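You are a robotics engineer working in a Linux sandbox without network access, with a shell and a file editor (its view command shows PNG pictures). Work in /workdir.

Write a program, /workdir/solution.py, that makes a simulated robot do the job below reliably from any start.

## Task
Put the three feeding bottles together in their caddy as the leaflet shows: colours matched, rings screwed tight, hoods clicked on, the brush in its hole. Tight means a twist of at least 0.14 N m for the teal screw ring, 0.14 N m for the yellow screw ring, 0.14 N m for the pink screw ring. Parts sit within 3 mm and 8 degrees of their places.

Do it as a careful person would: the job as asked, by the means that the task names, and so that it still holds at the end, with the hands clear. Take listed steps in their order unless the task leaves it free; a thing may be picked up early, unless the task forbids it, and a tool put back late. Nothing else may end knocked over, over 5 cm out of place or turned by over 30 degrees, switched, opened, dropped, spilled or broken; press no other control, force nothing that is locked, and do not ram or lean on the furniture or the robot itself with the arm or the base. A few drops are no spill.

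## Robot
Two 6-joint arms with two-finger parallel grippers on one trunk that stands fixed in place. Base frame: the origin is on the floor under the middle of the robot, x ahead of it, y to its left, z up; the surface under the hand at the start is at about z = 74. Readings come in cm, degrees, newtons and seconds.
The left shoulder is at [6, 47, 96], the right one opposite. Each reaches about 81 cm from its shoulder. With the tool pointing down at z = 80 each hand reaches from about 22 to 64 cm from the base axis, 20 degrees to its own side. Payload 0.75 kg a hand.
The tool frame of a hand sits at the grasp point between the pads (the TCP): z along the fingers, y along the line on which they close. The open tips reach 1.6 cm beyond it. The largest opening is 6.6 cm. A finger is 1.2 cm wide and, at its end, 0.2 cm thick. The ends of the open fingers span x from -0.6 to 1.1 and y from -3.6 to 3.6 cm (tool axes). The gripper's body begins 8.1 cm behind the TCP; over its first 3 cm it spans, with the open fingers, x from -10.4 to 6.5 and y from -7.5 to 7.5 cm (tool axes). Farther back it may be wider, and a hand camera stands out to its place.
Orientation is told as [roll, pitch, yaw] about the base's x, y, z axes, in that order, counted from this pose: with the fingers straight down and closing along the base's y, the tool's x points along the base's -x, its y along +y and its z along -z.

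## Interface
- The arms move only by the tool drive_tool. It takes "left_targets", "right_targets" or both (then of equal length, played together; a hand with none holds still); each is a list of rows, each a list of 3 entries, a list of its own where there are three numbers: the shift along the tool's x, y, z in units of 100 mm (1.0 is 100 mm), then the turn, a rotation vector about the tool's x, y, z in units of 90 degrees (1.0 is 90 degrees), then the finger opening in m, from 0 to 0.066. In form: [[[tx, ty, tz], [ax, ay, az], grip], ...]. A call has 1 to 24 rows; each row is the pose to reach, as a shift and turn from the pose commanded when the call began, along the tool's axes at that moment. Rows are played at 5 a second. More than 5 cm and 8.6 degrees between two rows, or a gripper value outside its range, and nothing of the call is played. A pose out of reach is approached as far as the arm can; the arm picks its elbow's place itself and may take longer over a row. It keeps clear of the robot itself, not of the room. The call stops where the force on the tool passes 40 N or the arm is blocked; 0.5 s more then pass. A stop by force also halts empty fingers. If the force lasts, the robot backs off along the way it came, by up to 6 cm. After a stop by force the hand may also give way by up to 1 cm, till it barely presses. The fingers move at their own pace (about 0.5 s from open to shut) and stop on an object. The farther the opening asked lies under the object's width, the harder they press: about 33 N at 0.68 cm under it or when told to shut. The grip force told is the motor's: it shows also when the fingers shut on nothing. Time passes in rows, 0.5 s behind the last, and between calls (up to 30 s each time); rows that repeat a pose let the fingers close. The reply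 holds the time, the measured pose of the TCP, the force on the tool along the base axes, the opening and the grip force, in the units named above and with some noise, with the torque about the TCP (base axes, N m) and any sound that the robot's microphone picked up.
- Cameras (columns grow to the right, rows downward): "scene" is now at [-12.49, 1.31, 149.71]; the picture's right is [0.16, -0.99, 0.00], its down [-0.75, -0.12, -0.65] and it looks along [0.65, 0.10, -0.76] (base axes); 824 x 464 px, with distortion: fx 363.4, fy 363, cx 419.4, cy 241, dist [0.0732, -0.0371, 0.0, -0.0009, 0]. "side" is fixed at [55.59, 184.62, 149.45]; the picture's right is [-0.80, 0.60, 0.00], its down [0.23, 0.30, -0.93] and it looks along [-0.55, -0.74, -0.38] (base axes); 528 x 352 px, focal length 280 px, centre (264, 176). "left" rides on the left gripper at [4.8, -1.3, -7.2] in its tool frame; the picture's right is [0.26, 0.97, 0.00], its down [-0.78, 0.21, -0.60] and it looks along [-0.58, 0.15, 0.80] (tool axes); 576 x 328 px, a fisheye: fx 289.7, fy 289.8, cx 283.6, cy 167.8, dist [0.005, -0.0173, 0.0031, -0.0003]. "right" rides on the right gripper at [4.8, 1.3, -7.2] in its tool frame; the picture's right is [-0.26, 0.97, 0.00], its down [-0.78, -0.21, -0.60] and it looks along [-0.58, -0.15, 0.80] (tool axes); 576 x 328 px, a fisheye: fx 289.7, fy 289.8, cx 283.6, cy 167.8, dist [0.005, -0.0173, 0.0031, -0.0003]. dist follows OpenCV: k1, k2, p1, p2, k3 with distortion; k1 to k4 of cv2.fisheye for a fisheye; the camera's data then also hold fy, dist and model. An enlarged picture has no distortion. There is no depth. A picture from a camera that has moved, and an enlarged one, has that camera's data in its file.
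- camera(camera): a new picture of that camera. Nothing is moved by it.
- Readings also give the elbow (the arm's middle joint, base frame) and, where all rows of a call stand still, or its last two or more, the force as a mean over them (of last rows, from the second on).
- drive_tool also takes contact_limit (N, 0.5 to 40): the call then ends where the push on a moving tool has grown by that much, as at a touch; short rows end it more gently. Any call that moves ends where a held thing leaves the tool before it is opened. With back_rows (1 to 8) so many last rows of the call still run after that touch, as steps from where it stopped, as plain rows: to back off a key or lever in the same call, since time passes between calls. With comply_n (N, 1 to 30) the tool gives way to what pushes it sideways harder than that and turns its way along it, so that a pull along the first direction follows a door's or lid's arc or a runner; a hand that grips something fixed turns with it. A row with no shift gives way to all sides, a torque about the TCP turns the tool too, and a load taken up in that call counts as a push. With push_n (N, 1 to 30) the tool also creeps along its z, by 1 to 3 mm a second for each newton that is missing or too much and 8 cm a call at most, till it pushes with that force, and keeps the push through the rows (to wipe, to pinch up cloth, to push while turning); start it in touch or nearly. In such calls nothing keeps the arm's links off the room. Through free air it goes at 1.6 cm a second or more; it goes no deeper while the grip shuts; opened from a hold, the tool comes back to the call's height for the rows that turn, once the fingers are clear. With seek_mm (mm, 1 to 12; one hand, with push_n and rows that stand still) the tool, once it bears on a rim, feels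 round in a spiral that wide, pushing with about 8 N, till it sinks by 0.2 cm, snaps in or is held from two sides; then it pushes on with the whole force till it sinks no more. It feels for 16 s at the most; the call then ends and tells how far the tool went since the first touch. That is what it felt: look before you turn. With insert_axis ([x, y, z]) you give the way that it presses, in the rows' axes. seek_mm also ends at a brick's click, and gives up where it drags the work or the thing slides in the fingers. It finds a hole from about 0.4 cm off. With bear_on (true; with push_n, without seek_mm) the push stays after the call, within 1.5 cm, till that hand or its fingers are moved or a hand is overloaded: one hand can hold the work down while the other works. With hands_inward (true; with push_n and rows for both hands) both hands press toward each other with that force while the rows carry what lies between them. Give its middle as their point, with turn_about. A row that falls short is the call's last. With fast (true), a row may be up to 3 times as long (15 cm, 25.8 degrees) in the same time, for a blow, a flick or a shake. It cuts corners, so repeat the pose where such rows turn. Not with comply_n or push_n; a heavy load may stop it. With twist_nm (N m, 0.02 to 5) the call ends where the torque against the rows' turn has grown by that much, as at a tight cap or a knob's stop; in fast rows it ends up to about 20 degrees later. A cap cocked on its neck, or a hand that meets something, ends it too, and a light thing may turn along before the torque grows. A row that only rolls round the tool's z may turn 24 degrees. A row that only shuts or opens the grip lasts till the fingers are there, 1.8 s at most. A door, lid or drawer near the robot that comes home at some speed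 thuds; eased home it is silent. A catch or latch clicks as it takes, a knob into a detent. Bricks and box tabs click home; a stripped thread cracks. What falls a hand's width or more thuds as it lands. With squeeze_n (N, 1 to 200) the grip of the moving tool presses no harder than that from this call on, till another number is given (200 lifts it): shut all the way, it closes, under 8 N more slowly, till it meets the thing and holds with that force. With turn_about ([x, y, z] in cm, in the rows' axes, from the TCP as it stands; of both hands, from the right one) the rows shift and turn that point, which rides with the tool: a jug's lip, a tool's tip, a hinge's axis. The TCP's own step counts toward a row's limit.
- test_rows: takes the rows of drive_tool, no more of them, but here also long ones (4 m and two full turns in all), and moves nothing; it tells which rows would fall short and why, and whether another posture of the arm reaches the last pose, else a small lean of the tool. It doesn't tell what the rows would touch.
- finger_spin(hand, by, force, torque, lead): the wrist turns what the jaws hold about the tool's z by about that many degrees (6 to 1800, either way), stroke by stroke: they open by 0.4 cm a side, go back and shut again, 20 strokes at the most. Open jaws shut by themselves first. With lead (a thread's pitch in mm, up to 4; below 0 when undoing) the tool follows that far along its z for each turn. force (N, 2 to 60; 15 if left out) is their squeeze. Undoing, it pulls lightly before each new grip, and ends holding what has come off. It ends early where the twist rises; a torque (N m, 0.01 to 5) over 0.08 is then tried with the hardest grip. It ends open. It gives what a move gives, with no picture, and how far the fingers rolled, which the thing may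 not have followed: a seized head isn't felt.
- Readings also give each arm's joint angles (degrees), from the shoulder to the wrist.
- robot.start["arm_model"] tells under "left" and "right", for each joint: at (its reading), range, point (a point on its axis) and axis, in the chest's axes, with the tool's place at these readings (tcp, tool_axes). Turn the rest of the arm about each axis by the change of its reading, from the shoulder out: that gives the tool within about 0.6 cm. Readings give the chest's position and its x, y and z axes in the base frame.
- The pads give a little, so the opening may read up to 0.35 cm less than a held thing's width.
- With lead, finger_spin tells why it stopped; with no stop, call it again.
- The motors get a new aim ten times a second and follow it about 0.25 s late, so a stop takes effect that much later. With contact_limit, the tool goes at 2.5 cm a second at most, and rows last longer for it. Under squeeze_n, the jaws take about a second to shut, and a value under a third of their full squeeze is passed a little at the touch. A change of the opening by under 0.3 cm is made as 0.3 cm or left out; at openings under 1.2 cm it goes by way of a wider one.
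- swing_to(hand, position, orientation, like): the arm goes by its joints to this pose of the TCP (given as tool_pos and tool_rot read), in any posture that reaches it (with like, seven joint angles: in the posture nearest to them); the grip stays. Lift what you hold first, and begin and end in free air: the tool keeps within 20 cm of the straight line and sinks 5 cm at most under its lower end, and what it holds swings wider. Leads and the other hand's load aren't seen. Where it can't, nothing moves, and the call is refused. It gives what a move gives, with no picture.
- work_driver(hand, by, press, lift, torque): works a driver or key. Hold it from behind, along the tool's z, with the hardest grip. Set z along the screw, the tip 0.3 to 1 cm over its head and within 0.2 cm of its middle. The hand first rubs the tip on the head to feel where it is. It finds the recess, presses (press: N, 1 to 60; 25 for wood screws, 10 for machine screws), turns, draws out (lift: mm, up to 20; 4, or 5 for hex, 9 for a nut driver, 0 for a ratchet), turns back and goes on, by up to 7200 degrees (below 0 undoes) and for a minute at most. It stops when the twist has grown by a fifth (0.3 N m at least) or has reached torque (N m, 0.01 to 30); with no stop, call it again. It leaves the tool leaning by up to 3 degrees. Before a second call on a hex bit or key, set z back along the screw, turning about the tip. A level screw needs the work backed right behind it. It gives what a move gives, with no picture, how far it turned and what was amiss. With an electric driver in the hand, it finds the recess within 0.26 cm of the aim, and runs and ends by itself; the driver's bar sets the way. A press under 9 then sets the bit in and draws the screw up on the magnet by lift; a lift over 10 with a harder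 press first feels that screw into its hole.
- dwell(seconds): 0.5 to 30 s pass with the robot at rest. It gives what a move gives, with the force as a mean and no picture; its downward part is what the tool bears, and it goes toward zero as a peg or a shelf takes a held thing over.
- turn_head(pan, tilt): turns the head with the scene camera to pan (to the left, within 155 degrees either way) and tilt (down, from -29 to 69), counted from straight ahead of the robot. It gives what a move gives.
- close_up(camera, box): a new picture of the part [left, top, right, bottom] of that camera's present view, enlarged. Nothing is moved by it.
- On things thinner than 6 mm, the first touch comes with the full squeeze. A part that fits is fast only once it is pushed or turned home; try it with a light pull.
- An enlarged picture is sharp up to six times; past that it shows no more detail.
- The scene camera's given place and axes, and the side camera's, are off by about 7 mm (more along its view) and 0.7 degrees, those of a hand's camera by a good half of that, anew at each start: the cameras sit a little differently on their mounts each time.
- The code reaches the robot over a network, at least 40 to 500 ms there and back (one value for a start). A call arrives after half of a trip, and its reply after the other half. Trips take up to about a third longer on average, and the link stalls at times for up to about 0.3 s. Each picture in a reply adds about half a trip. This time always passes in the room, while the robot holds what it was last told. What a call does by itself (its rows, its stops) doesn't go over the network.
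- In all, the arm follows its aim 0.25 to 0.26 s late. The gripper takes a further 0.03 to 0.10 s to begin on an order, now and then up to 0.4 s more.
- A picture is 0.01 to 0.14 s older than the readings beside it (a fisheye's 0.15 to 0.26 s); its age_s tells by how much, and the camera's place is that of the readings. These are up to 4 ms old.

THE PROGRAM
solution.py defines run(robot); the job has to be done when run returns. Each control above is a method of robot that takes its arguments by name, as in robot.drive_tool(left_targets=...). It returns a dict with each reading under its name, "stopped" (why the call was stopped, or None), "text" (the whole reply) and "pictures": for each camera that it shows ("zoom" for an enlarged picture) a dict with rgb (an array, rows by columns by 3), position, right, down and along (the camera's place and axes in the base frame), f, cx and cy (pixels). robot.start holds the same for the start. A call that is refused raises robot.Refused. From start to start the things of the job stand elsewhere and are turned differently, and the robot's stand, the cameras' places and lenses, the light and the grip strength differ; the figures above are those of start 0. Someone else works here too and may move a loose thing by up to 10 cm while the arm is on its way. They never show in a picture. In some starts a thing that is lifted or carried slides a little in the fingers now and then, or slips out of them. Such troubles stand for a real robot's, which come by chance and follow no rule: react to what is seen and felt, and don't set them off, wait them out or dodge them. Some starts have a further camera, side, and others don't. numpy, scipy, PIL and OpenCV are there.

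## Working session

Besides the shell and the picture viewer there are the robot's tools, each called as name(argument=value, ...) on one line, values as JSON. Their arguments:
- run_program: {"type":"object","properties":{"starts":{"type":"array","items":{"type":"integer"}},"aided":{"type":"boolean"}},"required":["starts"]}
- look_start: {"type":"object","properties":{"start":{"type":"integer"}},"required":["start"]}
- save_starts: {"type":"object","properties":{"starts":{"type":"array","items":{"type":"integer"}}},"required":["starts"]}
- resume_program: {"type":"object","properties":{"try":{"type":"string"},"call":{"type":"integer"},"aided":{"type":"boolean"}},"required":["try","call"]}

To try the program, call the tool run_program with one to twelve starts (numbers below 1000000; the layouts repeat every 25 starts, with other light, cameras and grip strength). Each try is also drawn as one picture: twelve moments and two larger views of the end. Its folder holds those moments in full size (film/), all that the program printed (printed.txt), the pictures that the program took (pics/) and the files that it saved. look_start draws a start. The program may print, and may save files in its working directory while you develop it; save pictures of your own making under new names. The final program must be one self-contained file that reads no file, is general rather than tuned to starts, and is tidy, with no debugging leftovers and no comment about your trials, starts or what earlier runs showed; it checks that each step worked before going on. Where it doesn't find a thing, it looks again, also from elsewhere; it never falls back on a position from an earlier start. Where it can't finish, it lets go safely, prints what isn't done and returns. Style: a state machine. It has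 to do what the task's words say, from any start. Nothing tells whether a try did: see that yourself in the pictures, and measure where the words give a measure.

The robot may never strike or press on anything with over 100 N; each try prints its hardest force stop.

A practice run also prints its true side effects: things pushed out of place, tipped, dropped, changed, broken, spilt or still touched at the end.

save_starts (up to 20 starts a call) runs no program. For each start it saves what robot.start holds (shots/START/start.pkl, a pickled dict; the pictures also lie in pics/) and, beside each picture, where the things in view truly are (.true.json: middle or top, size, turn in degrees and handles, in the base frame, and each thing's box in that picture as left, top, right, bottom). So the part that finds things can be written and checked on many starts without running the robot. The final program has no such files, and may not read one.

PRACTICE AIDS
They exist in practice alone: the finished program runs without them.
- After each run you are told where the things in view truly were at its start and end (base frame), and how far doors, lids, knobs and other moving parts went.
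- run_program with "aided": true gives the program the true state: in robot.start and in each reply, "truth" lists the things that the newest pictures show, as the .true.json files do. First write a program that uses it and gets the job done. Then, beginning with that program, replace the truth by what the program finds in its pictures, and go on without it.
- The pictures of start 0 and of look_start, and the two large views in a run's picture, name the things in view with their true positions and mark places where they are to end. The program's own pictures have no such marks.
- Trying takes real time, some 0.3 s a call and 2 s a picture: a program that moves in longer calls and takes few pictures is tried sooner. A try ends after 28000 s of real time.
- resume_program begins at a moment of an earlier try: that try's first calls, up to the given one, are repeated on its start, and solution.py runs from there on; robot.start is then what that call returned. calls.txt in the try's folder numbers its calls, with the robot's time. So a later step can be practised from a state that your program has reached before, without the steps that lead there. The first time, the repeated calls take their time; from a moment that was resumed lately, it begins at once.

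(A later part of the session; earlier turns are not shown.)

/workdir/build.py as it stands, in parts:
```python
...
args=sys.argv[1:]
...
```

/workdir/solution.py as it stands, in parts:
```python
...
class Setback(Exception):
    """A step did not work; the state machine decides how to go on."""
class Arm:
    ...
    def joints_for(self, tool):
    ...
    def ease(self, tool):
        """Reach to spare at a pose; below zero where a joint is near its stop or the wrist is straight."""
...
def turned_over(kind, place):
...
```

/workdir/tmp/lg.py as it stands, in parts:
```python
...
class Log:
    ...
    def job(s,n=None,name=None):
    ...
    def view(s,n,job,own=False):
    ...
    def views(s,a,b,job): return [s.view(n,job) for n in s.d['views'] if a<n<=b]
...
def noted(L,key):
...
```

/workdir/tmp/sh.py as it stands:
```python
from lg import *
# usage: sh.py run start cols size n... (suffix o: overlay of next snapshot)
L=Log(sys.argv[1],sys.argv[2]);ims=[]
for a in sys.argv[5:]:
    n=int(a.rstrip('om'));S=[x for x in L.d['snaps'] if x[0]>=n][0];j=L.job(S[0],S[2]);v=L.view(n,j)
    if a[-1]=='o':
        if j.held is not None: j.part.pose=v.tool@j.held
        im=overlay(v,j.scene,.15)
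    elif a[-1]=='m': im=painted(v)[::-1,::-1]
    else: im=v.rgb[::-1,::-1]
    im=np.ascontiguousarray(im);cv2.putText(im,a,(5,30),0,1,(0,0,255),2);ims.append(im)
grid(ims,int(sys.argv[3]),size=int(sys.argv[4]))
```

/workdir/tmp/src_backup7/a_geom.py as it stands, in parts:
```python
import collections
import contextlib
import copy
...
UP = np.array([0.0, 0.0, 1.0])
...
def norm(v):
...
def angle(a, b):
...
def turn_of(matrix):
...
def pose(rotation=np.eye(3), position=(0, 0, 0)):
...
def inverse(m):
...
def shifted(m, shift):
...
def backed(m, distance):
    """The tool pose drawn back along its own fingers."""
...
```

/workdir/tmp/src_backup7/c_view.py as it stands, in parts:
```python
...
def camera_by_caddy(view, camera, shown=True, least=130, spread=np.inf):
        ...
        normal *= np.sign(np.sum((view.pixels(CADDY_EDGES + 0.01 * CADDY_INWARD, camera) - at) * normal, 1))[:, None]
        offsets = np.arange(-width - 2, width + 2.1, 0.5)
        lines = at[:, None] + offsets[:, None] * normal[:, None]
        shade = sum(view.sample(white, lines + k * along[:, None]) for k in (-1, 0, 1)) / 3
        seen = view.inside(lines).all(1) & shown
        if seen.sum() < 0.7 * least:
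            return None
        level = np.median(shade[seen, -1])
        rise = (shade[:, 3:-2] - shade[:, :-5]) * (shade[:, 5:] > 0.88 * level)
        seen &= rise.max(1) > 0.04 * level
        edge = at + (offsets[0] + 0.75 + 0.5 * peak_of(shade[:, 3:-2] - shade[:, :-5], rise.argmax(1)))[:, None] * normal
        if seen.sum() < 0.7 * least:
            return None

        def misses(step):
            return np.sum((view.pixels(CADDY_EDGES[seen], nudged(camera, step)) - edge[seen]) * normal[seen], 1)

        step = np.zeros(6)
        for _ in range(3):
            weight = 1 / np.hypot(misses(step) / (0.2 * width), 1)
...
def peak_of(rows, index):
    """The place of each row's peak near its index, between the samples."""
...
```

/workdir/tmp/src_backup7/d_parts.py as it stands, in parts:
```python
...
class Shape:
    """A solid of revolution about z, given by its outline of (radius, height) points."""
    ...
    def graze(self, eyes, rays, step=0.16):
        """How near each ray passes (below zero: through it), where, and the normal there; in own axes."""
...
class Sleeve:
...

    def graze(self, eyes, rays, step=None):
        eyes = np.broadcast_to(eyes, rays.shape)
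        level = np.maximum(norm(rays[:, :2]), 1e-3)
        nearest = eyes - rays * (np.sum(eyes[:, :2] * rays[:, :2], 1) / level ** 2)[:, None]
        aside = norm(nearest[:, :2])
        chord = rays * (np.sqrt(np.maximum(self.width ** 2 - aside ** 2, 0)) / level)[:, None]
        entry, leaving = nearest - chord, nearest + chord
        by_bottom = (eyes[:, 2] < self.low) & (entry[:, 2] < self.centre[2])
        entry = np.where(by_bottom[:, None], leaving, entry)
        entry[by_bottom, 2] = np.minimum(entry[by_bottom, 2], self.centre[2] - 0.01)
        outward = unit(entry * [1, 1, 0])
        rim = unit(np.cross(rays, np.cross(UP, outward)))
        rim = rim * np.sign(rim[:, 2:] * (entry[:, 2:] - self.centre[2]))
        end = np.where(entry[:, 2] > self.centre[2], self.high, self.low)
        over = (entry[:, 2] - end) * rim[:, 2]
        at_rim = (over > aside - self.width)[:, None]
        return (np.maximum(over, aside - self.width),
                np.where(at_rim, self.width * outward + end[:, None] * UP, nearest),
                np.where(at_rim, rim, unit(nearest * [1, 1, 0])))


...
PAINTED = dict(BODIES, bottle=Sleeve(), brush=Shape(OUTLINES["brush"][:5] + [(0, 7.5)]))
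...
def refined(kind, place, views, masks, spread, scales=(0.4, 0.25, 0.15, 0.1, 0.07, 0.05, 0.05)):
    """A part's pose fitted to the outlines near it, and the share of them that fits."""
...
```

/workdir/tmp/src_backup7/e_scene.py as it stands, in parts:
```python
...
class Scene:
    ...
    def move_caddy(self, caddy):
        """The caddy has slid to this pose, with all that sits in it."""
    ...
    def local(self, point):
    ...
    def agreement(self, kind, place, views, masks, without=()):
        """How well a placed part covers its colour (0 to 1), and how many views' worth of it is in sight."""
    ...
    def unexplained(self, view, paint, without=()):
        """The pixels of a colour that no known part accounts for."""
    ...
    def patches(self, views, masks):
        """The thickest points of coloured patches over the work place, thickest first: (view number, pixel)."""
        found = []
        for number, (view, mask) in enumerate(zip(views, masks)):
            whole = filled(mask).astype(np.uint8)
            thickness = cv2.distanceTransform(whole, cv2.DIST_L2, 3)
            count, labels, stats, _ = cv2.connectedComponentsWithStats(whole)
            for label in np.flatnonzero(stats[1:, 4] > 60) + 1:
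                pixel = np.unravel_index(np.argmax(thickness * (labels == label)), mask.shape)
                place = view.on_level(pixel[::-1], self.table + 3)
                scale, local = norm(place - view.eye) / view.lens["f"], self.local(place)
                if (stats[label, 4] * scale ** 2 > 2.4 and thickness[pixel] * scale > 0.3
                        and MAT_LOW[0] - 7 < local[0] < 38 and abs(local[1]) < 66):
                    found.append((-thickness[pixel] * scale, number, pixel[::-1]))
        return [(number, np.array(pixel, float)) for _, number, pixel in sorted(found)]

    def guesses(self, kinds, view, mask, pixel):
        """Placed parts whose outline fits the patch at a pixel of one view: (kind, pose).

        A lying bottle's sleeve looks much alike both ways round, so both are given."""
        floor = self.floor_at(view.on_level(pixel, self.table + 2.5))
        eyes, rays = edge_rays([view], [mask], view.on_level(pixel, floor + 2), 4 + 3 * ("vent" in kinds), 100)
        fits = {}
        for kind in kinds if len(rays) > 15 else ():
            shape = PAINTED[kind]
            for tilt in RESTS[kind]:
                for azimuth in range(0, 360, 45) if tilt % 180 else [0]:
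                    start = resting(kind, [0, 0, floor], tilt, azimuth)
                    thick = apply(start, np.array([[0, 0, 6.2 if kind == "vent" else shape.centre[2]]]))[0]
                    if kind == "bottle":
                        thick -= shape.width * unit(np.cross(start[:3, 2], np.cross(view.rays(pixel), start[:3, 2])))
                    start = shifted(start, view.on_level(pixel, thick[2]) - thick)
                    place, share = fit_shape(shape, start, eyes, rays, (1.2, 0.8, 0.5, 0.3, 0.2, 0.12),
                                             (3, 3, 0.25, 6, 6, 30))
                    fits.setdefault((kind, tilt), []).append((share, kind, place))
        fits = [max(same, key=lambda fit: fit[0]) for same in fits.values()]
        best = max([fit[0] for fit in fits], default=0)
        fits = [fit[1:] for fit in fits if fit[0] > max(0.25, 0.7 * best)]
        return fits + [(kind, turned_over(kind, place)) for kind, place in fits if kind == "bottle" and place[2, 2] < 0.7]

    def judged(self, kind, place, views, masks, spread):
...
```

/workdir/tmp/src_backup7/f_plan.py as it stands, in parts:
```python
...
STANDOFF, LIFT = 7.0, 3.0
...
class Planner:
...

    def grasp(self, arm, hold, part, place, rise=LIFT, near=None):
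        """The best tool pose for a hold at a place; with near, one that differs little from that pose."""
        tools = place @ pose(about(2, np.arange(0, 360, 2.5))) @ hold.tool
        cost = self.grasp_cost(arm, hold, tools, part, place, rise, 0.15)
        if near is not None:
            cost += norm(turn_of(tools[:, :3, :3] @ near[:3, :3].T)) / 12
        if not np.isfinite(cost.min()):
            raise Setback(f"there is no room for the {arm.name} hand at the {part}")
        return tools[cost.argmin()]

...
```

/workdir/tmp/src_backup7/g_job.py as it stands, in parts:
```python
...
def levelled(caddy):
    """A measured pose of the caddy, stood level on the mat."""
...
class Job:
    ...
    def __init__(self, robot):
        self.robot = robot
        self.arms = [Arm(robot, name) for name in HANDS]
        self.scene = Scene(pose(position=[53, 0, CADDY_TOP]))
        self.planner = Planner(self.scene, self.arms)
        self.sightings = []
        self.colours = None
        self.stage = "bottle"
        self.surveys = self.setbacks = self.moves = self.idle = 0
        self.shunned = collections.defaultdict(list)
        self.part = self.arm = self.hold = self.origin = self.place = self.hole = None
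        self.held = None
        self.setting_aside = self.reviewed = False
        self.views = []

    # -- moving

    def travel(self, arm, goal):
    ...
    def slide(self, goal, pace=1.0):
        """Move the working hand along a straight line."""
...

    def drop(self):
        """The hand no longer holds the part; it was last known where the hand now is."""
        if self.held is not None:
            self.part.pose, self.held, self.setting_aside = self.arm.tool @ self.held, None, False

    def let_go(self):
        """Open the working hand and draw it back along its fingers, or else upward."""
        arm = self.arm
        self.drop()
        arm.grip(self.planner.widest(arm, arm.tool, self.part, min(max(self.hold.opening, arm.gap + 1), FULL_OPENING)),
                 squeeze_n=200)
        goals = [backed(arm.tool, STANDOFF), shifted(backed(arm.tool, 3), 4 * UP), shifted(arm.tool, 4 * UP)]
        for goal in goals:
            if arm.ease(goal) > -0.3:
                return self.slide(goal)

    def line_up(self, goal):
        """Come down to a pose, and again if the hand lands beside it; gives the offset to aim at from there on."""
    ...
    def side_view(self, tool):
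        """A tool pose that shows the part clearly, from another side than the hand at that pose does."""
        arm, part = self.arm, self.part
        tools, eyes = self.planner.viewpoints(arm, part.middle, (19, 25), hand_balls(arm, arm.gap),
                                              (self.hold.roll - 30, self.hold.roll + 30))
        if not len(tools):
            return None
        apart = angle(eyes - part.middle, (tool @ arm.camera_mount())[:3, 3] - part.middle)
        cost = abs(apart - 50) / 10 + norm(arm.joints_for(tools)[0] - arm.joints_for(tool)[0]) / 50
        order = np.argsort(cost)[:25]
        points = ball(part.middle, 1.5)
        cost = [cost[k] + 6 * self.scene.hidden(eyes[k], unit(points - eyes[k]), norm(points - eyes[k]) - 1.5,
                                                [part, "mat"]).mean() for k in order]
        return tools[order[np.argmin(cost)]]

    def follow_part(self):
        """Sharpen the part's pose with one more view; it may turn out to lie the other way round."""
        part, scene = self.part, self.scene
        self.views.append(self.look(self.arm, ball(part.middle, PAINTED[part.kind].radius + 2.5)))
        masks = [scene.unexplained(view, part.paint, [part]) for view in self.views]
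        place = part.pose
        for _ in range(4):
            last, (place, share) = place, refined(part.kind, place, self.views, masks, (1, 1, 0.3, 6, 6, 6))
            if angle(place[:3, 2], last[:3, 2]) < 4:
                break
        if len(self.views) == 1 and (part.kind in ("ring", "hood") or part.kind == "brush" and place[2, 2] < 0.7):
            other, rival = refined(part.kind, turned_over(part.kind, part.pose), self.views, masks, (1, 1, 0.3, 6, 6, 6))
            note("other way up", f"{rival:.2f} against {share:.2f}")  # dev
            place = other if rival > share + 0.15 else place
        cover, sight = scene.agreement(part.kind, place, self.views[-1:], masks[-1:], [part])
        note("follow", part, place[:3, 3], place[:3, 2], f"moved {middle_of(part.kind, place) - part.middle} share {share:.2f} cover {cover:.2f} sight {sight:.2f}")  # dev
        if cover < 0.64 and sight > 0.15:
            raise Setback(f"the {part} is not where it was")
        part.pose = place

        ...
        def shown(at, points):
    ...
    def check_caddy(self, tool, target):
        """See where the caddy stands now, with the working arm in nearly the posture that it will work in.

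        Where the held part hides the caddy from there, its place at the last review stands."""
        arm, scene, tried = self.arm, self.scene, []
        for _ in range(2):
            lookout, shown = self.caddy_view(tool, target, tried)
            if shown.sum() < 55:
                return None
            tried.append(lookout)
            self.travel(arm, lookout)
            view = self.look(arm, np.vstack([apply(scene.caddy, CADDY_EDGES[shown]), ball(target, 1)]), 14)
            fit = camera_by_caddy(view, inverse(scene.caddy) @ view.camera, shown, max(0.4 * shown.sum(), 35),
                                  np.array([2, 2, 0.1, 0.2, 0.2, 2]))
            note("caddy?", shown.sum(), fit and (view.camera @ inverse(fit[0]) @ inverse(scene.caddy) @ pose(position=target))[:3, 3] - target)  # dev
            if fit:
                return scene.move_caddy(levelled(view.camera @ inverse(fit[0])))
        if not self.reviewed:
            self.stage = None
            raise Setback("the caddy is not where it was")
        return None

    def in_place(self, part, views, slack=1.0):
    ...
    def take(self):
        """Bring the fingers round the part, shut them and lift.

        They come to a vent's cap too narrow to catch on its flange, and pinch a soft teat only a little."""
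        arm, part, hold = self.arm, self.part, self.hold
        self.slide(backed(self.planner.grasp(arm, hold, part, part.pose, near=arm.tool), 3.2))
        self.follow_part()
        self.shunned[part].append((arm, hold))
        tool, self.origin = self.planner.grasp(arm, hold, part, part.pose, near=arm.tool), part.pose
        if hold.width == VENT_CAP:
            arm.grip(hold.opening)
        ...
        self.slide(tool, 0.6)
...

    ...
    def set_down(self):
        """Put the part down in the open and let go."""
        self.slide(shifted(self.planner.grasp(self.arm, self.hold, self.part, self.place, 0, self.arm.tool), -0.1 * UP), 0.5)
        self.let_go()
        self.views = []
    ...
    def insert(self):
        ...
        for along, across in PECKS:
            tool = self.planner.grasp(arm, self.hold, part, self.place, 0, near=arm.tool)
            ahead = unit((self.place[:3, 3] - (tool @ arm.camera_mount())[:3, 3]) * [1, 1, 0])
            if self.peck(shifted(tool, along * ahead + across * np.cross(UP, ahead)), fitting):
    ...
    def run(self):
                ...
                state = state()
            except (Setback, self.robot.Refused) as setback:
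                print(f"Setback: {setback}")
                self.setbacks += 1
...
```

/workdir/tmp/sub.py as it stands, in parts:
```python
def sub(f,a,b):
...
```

```bash
cd /workdir/tmp; export OMP_NUM_THREADS=1 OPENBLAS_NUM_THREADS=1; cat > t62.py <<'E'
from lg import *
import sys
def fol(scene,part,views,mode):
    masks=[scene.unexplained(v,part.paint,[part]) for v in views];place=part.pose;lean=6
    if mode and place[2,2]>.95:
        place=pose(position=part.middle-PAINTED['brush'].centre);lean=[6,6,1,.3][mode]
    for _ in range(4):
        last,(place,share)=place,refined(part.kind,place,views,masks,(1,1,.3,lean,lean,6))
        if angle(place[:3,2],last[:3,2])<4: break
    cover,sight=scene.agreement(part.kind,place,views[-1:],masks[-1:],[part]);part.pose=place
    return cover
for d in sorted(glob.glob('/workdir/runs/02[67]_*')):
    run,st=re.findall(r'(\d+)_start(\d+)',d)[0];L=Log(run,st)
    S=L.d['snaps'];N=[n for n,w in noted(L,'follow orange')]
    s=[x for x in S if x[2]=='inspect' and x[0]<N[0]][-1];nxt=[x for x in S if x[0]>s[0] and x[2] in('carry','recover')][0]
    N=[n for n in N if n<=nxt[0]];out=f'{run} {st:>3}'
    for mode in range(4):
        j=L.job(s[0],'inspect');V=[];c=[]
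        for n in N: V.append(L.view(n,j));c.append(fol(j.scene,j.part,V,mode))
        out+=f' | {np.array(c)} tilt {angle(j.part.pose[:3,2],UP):.1f} {(j.scene.local(j.part.middle)-[-15,-14.8,.75])}'
    print(out,flush=True)
E
python3 t62.py
```

```text
026  75 | [0.88 0.86 0.86] tilt 0.3 [-0.03  0.02  0.03] | [0.88 0.86 0.86] tilt 0.3 [-0.03  0.02  0.03] | [0.87 0.86 0.86] tilt 0.2 [-0.03  0.02  0.03] | [0.86 0.87 0.85] tilt 0.0 [-0.03  0.02  0.03]
026  76 | [0.89 0.9  0.91] tilt 0.2 [-0.15  0.01  0.  ] | [0.89 0.9  0.91] tilt 0.2 [-0.15  0.01  0.  ] | [0.89 0.9  0.91] tilt 0.1 [-0.15  0.01 -0.  ] | [0.89 0.9  0.92] tilt 0.0 [-0.15  0.01  0.  ]
026  77 | [0.9  0.92 0.9 ] tilt 0.2 [-0.08 -0.06 -0.02] | [0.9  0.92 0.9 ] tilt 0.2 [-0.08 -0.06 -0.02] | [0.9  0.92 0.9 ] tilt 0.1 [-0.08 -0.06 -0.02] | [0.9  0.92 0.91] tilt 0.0 [-0.08 -0.06 -0.02]
026  78 | [0.88 0.9  0.89] tilt 0.1 [-0.09 -0.01  0.02] | [0.88 0.9  0.89] tilt 0.1 [-0.09 -0.01  0.02] | [0.88 0.9  0.89] tilt 0.1 [-0.09 -0.01  0.02] | [0.88 0.91 0.89] tilt 0.0 [-0.09 -0.01  0.02]
026  82 | [0.87 0.85 0.88] tilt 0.3 [-0.14  0.04  0.28] | [0.87 0.85 0.9 ] tilt 0.1 [-0.14  0.04  0.18] | [0.87 0.85 0.9 ] tilt 0.1 [-0.14  0.04  0.19] | [0.85 0.86 0.9 ] tilt 0.0 [-0.14  0.04  0.19]Traceback (most recent call last):
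  File "/workdir/tmp/t62.py", line 15, in <module>
    s=[x for x in S if x[2]=='inspect' and x[0]<N[0]][-1];nxt=[x for x in S if x[0]>s[0] and x[2] in('carry','recover')][0]
                                                ~^^^
IndexError: list index out of range
```

```bash
cd /workdir/tmp; export OMP_NUM_THREADS=1 OPENBLAS_NUM_THREADS=1; sed -i 's/^    s=\[x for x in S if x\[2\]==.inspect./    if not N: continue\n&/' t62.py; sed -i 's/for mode in range(4)/for mode in (0,1,2)/; s/02\[67\]_\*/02[567]_*/' t62.py; sed -i "s/;L=Log(run,st)/\n    if not os.path.exists(d+'\/log.pkl'): continue\n    L=Log(run,st)/" t62.py; python3 t62.py
```

```text
025  58 | [0.87 0.88 0.83] tilt 0.6 [-0.12  0.01  0.15] | [0.88 0.88 0.83] tilt 0.5 [-0.12  0.01  0.15] | [0.88 0.87 0.82] tilt 0.3 [-0.12  0.01  0.15]
026  75 | [0.88 0.86 0.86] tilt 0.3 [-0.03  0.02  0.03] | [0.88 0.86 0.86] tilt 0.3 [-0.03  0.02  0.03] | [0.87 0.86 0.86] tilt 0.2 [-0.03  0.02  0.03]
026  76 | [0.89 0.9  0.91] tilt 0.2 [-0.15  0.01  0.  ] | [0.89 0.9  0.91] tilt 0.2 [-0.15  0.01  0.  ] | [0.89 0.9  0.91] tilt 0.1 [-0.15  0.01 -0.  ]
026  77 | [0.9  0.92 0.9 ] tilt 0.2 [-0.08 -0.06 -0.02] | [0.9  0.92 0.9 ] tilt 0.2 [-0.08 -0.06 -0.02] | [0.9  0.92 0.9 ] tilt 0.1 [-0.08 -0.06 -0.02]
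026  78 | [0.88 0.9  0.89] tilt 0.1 [-0.09 -0.01  0.02] | [0.88 0.9  0.89] tilt 0.1 [-0.09 -0.01  0.02] | [0.88 0.9  0.89] tilt 0.1 [-0.09 -0.01  0.02]
026  82 | [0.87 0.85 0.88] tilt 0.3 [-0.14  0.04  0.28] | [0.87 0.85 0.9 ] tilt 0.1 [-0.14  0.04  0.18] | [0.87 0.85 0.9 ] tilt 0.1 [-0.14  0.04  0.19]
026  86 | [0.85 0.9  0.86] tilt 0.5 [-0.2  -0.    0.18] | [0.85 0.9  0.87] tilt 0.5 [-0.2  -0.    0.17] | [0.85 0.9  0.86] tilt 0.2 [-0.2  -0.01  0.19]
026  87 | [0.89 0.87 0.91] tilt 0.3 [-0.09 -0.01  0.03] | [0.87 0.87 0.91] tilt 0.1 [-0.09 -0.01  0.  ] | [0.86 0.87 0.92] tilt 0.1 [-0.09 -0.01  0.01]
026  88 | [0.83 0.87 0.84] tilt 0.3 [-0.14 -0.08  0.03] | [0.83 0.87 0.84] tilt 0.3 [-0.14 -0.08  0.03] | [0.83 0.87 0.83] tilt 0.1 [-0.14 -0.08  0.03]
026  89 | [0.41] tilt 0.9 [ 0.14 -0.41 -0.08] | [0.41] tilt 0.6 [ 0.12 -0.38 -0.07] | [0.41] tilt 0.3 [ 0.13 -0.37 -0.06]
026  93 | [0.91 0.92 0.87] tilt 0.6 [-0.13 -0.01  0.11] | [0.91 0.9  0.87] tilt 0.6 [-0.13 -0.02  0.11] | [0.9  0.89 0.87] tilt 0.2 [-0.14 -0.02  0.1 ]
027 109 | [0.86 0.91 0.84] tilt 0.3 [-0.09  0.06  0.06] | [0.86 0.91 0.84] tilt 0.3 [-0.09  0.06  0.06] | [0.87 0.91 0.84] tilt 0.2 [-0.09  0.06  0.06]
027 110 | [0.87 0.82 0.86] tilt 0.4 [-0.14 -0.05 -0.01] | [0.87 0.82 0.86] tilt 0.4 [-0.14 -0.05 -0.01] | [0.87 0.81 0.86] tilt 0.2 [-0.13 -0.05 -0.01]
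027  79 | [0.84 0.84 0.82] tilt 0.5 [-0.1  -0.    0.13] | [0.84 0.84 0.82] tilt 0.5 [-0.1  -0.    0.13] | [0.83 0.84 0.82] tilt 0.3 [-0.1  -0.01  0.14]
027  80 | [0.84 0.89 0.82] tilt 0.4 [-0.08 -0.04  0.05] | [0.84 0.89 0.82] tilt 0.4 [-0.08 -0.04  0.05] | [0.84 0.89 0.85] tilt 0.2 [-0.08 -0.04 -0.01]
027  81 | [0.88 0.9  0.87] tilt 0.3 [-0.15 -0.07  0.04] | [0.88 0.89 0.87] tilt 0.3 [-0.15 -0.07  0.04] | [0.88 0.9  0.87] tilt 0.2 [-0.14 -0.07  0.03]
027  83 | [0.88 0.85 0.86] tilt 0.1 [-0.09  0.03  0.16] | [0.88 0.85 0.86] tilt 0.1 [-0.09  0.03  0.16] | [0.89 0.85 0.86] tilt 0.0 [-0.09  0.03  0.16]
027  90 | [0.86 0.91 0.87] tilt 0.3 [-0.11  0.02  0.18] | [0.86 0.91 0.88] tilt 0.2 [-0.11  0.02  0.18] | [0.86 0.93 0.88] tilt 0.1 [-0.11  0.02  0.21]
027  91 | [0.88 0.9  0.84] tilt 0.5 [-0.08 -0.04  0.  ] | [0.88 0.9  0.84] tilt 0.4 [-0.08 -0.04 -0.02] | [0.88 0.9  0.85] tilt 0.2 [-0.08 -0.04 -0.01]
027  92 | [0.97 0.62] tilt 7.7 [-0.26 -0.21 -0.04] | [0.97 0.89] tilt 0.5 [-0.02 -0.04 -0.13] | [0.9  0.89] tilt 0.1 [-0.03 -0.03 -0.13]
027  96 | [0.92 0.68 0.89] tilt 1.1 [-0.09  0.02 -0.04] | [0.92 0.92 0.89] tilt 1.0 [-0.09  0.02 -0.04] | [0.86 0.92 0.89] tilt 0.3 [-0.08 -0.   -0.05]
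027  97 | [0.85 0.93 0.86] tilt 0.2 [-0.16 -0.    0.04] | [0.9  0.93 0.86] tilt 0.2 [-0.16 -0.    0.04] | [0.91 0.91 0.86] tilt 0.1 [-0.16 -0.    0.04]
027  98 | [0.89 0.88 0.88] tilt 0.4 [-0.12  0.04  0.01] | [0.89 0.88 0.88] tilt 0.4 [-0.12  0.04  0.01] | [0.86 0.88 0.84] tilt 0.2 [-0.13  0.04  0.01]
```

```bash
cd /workdir/tmp; export OMP_NUM_THREADS=1 OPENBLAS_NUM_THREADS=1; grep -n -A3 "brush" ../runs/026_start89/notes.txt | cut -c1-160 | head -30; n=$(grep "follow orange" ../runs/026_start89/notes.txt | head -1 | sed 's/\[\([0-9]*\) .*/\1/'); python3 sh.py 26 89 2 500 ${n}o ${n}m
```

```text
462:[1099 1914s] move orange brush right 35 0 1.2 hole 2 [54.27 -3.07 75.7 ]
463:[1099 1914s] STATE inspect orange brush
464:[1104 1928s] follow orange brush [39.5  -3.24 74.95] [-0.01 -0.01  1.  ] moved [ 0.19 -0.36  0.07] share 0.36 cover 0.41 sight 1.00
465:[1104 1928s] SETBACK the orange brush is not where it was
466:[1104 1928s] STATE recover orange brush
467:[1107 1933s] STATE search orange brush
468:[1113 1943s] search orange brush True [39.19 -2.89 78.59] lost []
469:[1113 1943s] STATE choose orange brush
470:[1113 1943s] move orange brush right 35 0 1.2 hole 2 [54.27 -3.07 75.7 ]
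471:[1113 1943s] STATE inspect orange brush
472:[1117 1952s] follow orange brush [39.45 -2.9  74.93] [ 0.02 -0.01  1.  ] moved [ 0.34 -0.04  0.09] share 0.74 cover 0.88 sight 0.84
473:[1120 1958s] follow orange brush [39.32 -2.87 75.01] [-0.  0.  1.] moved [-0.22  0.06  0.08] share 0.67 cover 0.93 sight 0.88
474:[1120 1958s] STATE take orange brush
475:[1123 1960s] follow orange brush [39.31 -2.87 75.02] [-0.  0.  1.] moved [-0.02  0.01  0.01] share 0.64 cover 0.92 sight 0.88
476-[1127 1966s] gripped 1.05 of 1.2 miss 0.03 [-0.06 -0.04 -0.12]
477-[1130 1968s] in hand [ 3.13 -0.06  4.73] [-0.58  0.   -0.82] moved [-0.05 -0.06  0.02] 0.0 share 0.92 gap 1.05
478:[1130 1968s] STATE carry orange brush
479-[1133 1972s] caddy? 91 [-0.   -0.02  0.09]
480-[1136 1975s] in hand [ 3.11 -0.07  4.74] [-0.58  0.   -0.82] moved [-0.01 -0.01  0.01] 0.1 share 0.67 gap 1.05
481:[1136 1975s] STATE insert orange brush
482-[1137 1980s] line up [ 0.06 -0.14 -0.37] 0.3715852834101554 0.48577229226225993
483-[1138 1982s] line up [-0.   -0.02 -0.01] 0.013375399110131525 0.2737864252141789
484-[1139 1983s] peck 1.5 miss 0 lag -0.09 [ 0.01 -0.07  1.41] [-0.8, -0.7, 3.6]
--
486:[1140 1985s] STATE release orange brush
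487:[1144 1991s] in place? orange brush [ 0.38  0.25 -0.04] across 0.28 tilt 3.2 share 0.78 cover 0.95 sight 0.84
488:[1144 1991s] STATE choose orange brush
489:[1144 1991s] STATE review orange brush
490-[1151 2005s] caddy [array([-0.02, -0.02,  0.04]), array([-0.04,  0.04,  0.07])]
491-[1151 2005s] in place? teal hood [ 0.15 -0.07 -0.12] across 0.20 tilt 2.6 share 0.38 cover 0.89 sight 1.98
```

View /workdir/tmp/a.png

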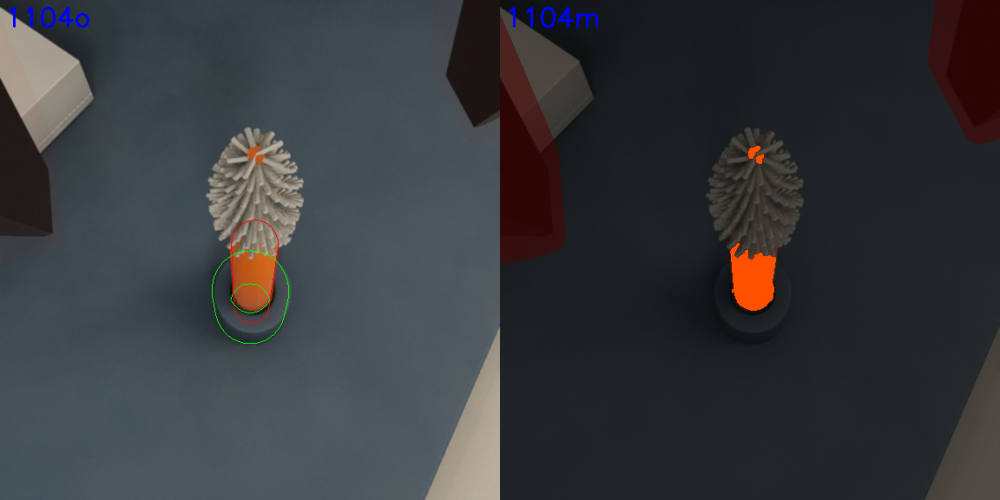

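```bash
cd /workdir/tmp; cat > e1.py <<'E'
from sub import sub
sub('f_plan.py','''    def grasp(self, arm, hold, part, place, rise=LIFT, near=None):
        """The best tool pose for a hold at a place; with near, one that differs little from that pose."""
''','''    def grasp(self, arm, hold, part, place, rise=LIFT, near=None, within=np.inf):
        """The best tool pose for a hold at a place; with near, one that is turned little from that pose."""
''')
sub('f_plan.py','''            cost += norm(turn_of(tools[:, :3, :3] @ near[:3, :3].T)) / 12
''','''            unwinding = abs(arm.joints_for(tools)[0] - arm.joints_for(near)[0]).max(1) > 150
            apart = norm(turn_of(tools[:, :3, :3] @ near[:3, :3].T)) + 180 * unwinding
            cost += np.where(apart < within, apart / 12, np.inf)
''')
sub('g_job.py','''    def drop(self):
''','''    def close_grasp(self, place, rise=LIFT):
        """The tool pose for the present hold at a place, such that the hand can slide there from where it is."""
        return self.planner.grasp(self.arm, self.hold, self.part, place, rise, self.arm.tool, 35)

    def drop(self):
''')
sub('g_job.py','''        self.slide(backed(self.planner.grasp(arm, hold, part, part.pose, near=arm.tool), 3.2))
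        self.follow_part()
        self.shunned[part].append((arm, hold))
        tool, self.origin = self.planner.grasp(arm, hold, part, part.pose, near=arm.tool), part.pose
''','''        self.slide(backed(self.close_grasp(part.pose), 3.2))
        self.follow_part()
        tool, self.origin = self.close_grasp(part.pose), part.pose
''')
sub('g_job.py','''        self.views = []
        tool = self.planner.grasp(arm, self.hold, part, part.pose)
''','''        self.views = []
        self.shunned[part].append((arm, self.hold))
        tool = self.planner.grasp(arm, self.hold, part, part.pose)
''')
sub('g_job.py','''        self.slide(shifted(self.planner.grasp(self.arm, self.hold, self.part, self.place, 0, self.arm.tool), -0.1 * UP), 0.5)
''','''        self.slide(shifted(self.close_grasp(self.place, 0), -0.1 * UP), 0.5)
''')
sub('g_job.py','''            tool = self.planner.grasp(arm, self.hold, part, self.place, 0, near=arm.tool)
''','''            tool = self.close_grasp(self.place, 0)
''')
sub('g_job.py','''        place = part.pose
        for _ in range(4):
''','''        place = part.pose
        if part.kind == "brush" and place[2, 2] > 0.95:
            place = pose(position=part.middle - PAINTED["brush"].centre)
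        for _ in range(4):
''')
sub('g_job.py','''        cost = abs(apart - 50) / 10 + norm(arm.joints_for(tools)[0] - arm.joints_for(tool)[0]) / 50
''','''        behind_bristles = (part.kind == "brush") & (angle(eyes - part.middle, part.pose[:3, 2]) < 25)
        cost = (abs(apart - 50) / 10 + norm(arm.joints_for(tools)[0] - arm.joints_for(tool)[0]) / 50
                + 5 * behind_bristles)
''')
sub('g_job.py','''            other, rival = refined(part.kind, turned_over(part.kind, part.pose), self.views, masks, (1, 1, 0.3, 6, 6, 6))
''','''            other, rival = refined(part.kind, turned_over(part.kind, part.pose), self.views, masks, spread)
''')
sub('g_job.py','''            last, (place, share) = place, refined(part.kind, place, self.views, masks, (1, 1, 0.3, 6, 6, 6))
''','''            last, (place, share) = place, refined(part.kind, place, self.views, masks, spread)
''')
sub('g_job.py','''        place = part.pose
        if part.kind == "brush"''','''        place, spread = part.pose, (1, 1, 0.3, 6, 6, 6)
        if part.kind == "brush"''')
sub('g_job.py','''            if shown.sum() < 55:
                return None
''','''            if shown.sum() < 55:
                return
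''')
sub('g_job.py','''                return scene.move_caddy(levelled(view.camera @ inverse(fit[0])))
''','''                scene.move_caddy(levelled(view.camera @ inverse(fit[0])))
                return
''')
sub('g_job.py','''            raise Setback("the caddy is not where it was")
        return None
''','''            raise Setback("the caddy is not where it was")
''')
sub('g_job.py','''        for goal in goals:
            if arm.ease(goal) > -0.3:
                return self.slide(goal)
''','''        for goal in goals:
            if arm.ease(goal) > -0.3:
                self.slide(goal)
                break
''')
sub('c_view.py','''        rise = (shade[:, 3:-2] - shade[:, :-5]) * (shade[:, 5:] > 0.88 * level)
        seen &= rise.max(1) > 0.04 * level
        edge = at + (offsets[0] + 0.75 + 0.5 * peak_of(shade[:, 3:-2] - shade[:, :-5], rise.argmax(1)))[:, None] * normal
''','''        slope = shade[:, 3:-2] - shade[:, :-5]
        rise = slope * (shade[:, 5:] > 0.88 * level)
        seen &= rise.max(1) > 0.04 * level
        edge = at + (offsets[0] + 0.75 + 0.5 * peak_of(slope, rise.argmax(1)))[:, None] * normal
''')
sub('e_scene.py','''        return fits + [(kind, turned_over(kind, place)) for kind, place in fits if kind == "bottle" and place[2, 2] < 0.7]
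''','''        lying = [place for kind, place in fits if kind == "bottle" and place[2, 2] < 0.7]
        return fits + [("bottle", turned_over("bottle", place)) for place in lying]
''')
sub('a_geom.py','''import collections
''','''"""Puts three feeding bottles together in their caddy, and the brush into its hole.

The arms are first calibrated on the caddy. The parts are found by their colours and outlines in the pictures of
the hand cameras, and fitted in the leaflet's order: bottles, vents, teats, rings, hoods, brush. Job, at the end of
this file, is the state machine.
"""
import collections
''')
E
python3 e1.py; cd ..; python3 build.py final; awk 'length>120{print FILENAME": "FNR": "length}' solution.py; python3 -m pyflakes solution.py 2>&1 | head; wc -l solution.py; grep -n "note(" solution.py; python3 - <<'E'
import re,ast
s=open('/workdir/solution.py').read();t=ast.parse(s)
names=set()
for n in ast.walk(t):
    if isinstance(n,(ast.FunctionDef,ast.ClassDef)): names.add(n.name)
    if isinstance(n,ast.Name) and isinstance(n.ctx,ast.Store): names.add(n.id)
    if isinstance(n,ast.Attribute) and isinstance(n.ctx,ast.Store): names.add(n.attr)
    if isinstance(n,ast.arg): names.add(n.arg)
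for k in sorted(names):
    if len(re.findall(r'\b'+k+r'\b',s))<2: print('once',k)
for f in ast.walk(t):
    if isinstance(f,ast.FunctionDef):
        st={n.id for n in ast.walk(f) if isinstance(n,ast.Name) and isinstance(n.ctx,ast.Store)}|{a.arg for a in f.args.args}
        ld={n.id for n in ast.walk(f) if isinstance(n,ast.Name) and isinstance(n.ctx,ast.Load)}
        if st-ld-{'_','self'}: print(f.name,st-ld-{'_','self'})
E
```

```text
python3.13: No module named pyflakes
2176 solution.py
175:        self.note(robot.start)
239:    def note(self, reply):
282:            self.note(reply)
340:        self.note(self.robot.swing_to(hand=self.name, position=tool[:3, 3].tolist(),
1708:        arm.note(self.robot.dwell(seconds=0.5))
2119:        self.arm.note(self.robot.dwell(seconds=1.0))
once __str__
graze {'step'}
patches {'count'}
```

```bash
cd /workdir/tmp; cat > e2.py <<'E'
from sub import sub
sub('d_parts.py','''    def graze(self, eyes, rays, step=None):
''','''    def graze(self, eyes, rays, _step=None):
        """As Shape.graze, but solved exactly."""
''')
sub('e_scene.py','''            count, labels, stats, _ = cv2.connectedComponentsWithStats(whole)
''','''            _, labels, stats, _ = cv2.connectedComponentsWithStats(whole)
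''')
sub('g_job.py','''            except (Setback, self.robot.Refused) as setback:
''','''            except (Setback, self.robot.Refused, np.linalg.LinAlgError) as setback:
''')
E
python3 e2.py; cd ..; python3 build.py final; python3 -c "import ast;ast.parse(open('solution.py').read())"; pkill -f "free -m"; ps aux --sort=-rss | head -5 | cut -c1-200
```

```text
USER       PID %CPU %MEM    VSZ   RSS TTY      STAT START   TIME COMMAND
root         1  0.7  0.3  67764 14940 ?        S<Ll 03:50   5:23 /process_api --firecracker-init --addr 0.0.0.0:2024 --max-ws-buffer-size 32768 --block-local-connections --log-vsock-port 5002 --contro
agent    29018  0.0  0.1   7112  4180 ?        R    16:18   0:00 ps aux --sort=-rss
agent      446  0.0  0.0   6032  3488 ?        Ss   03:50   0:01 bash /dev/fd/3
```

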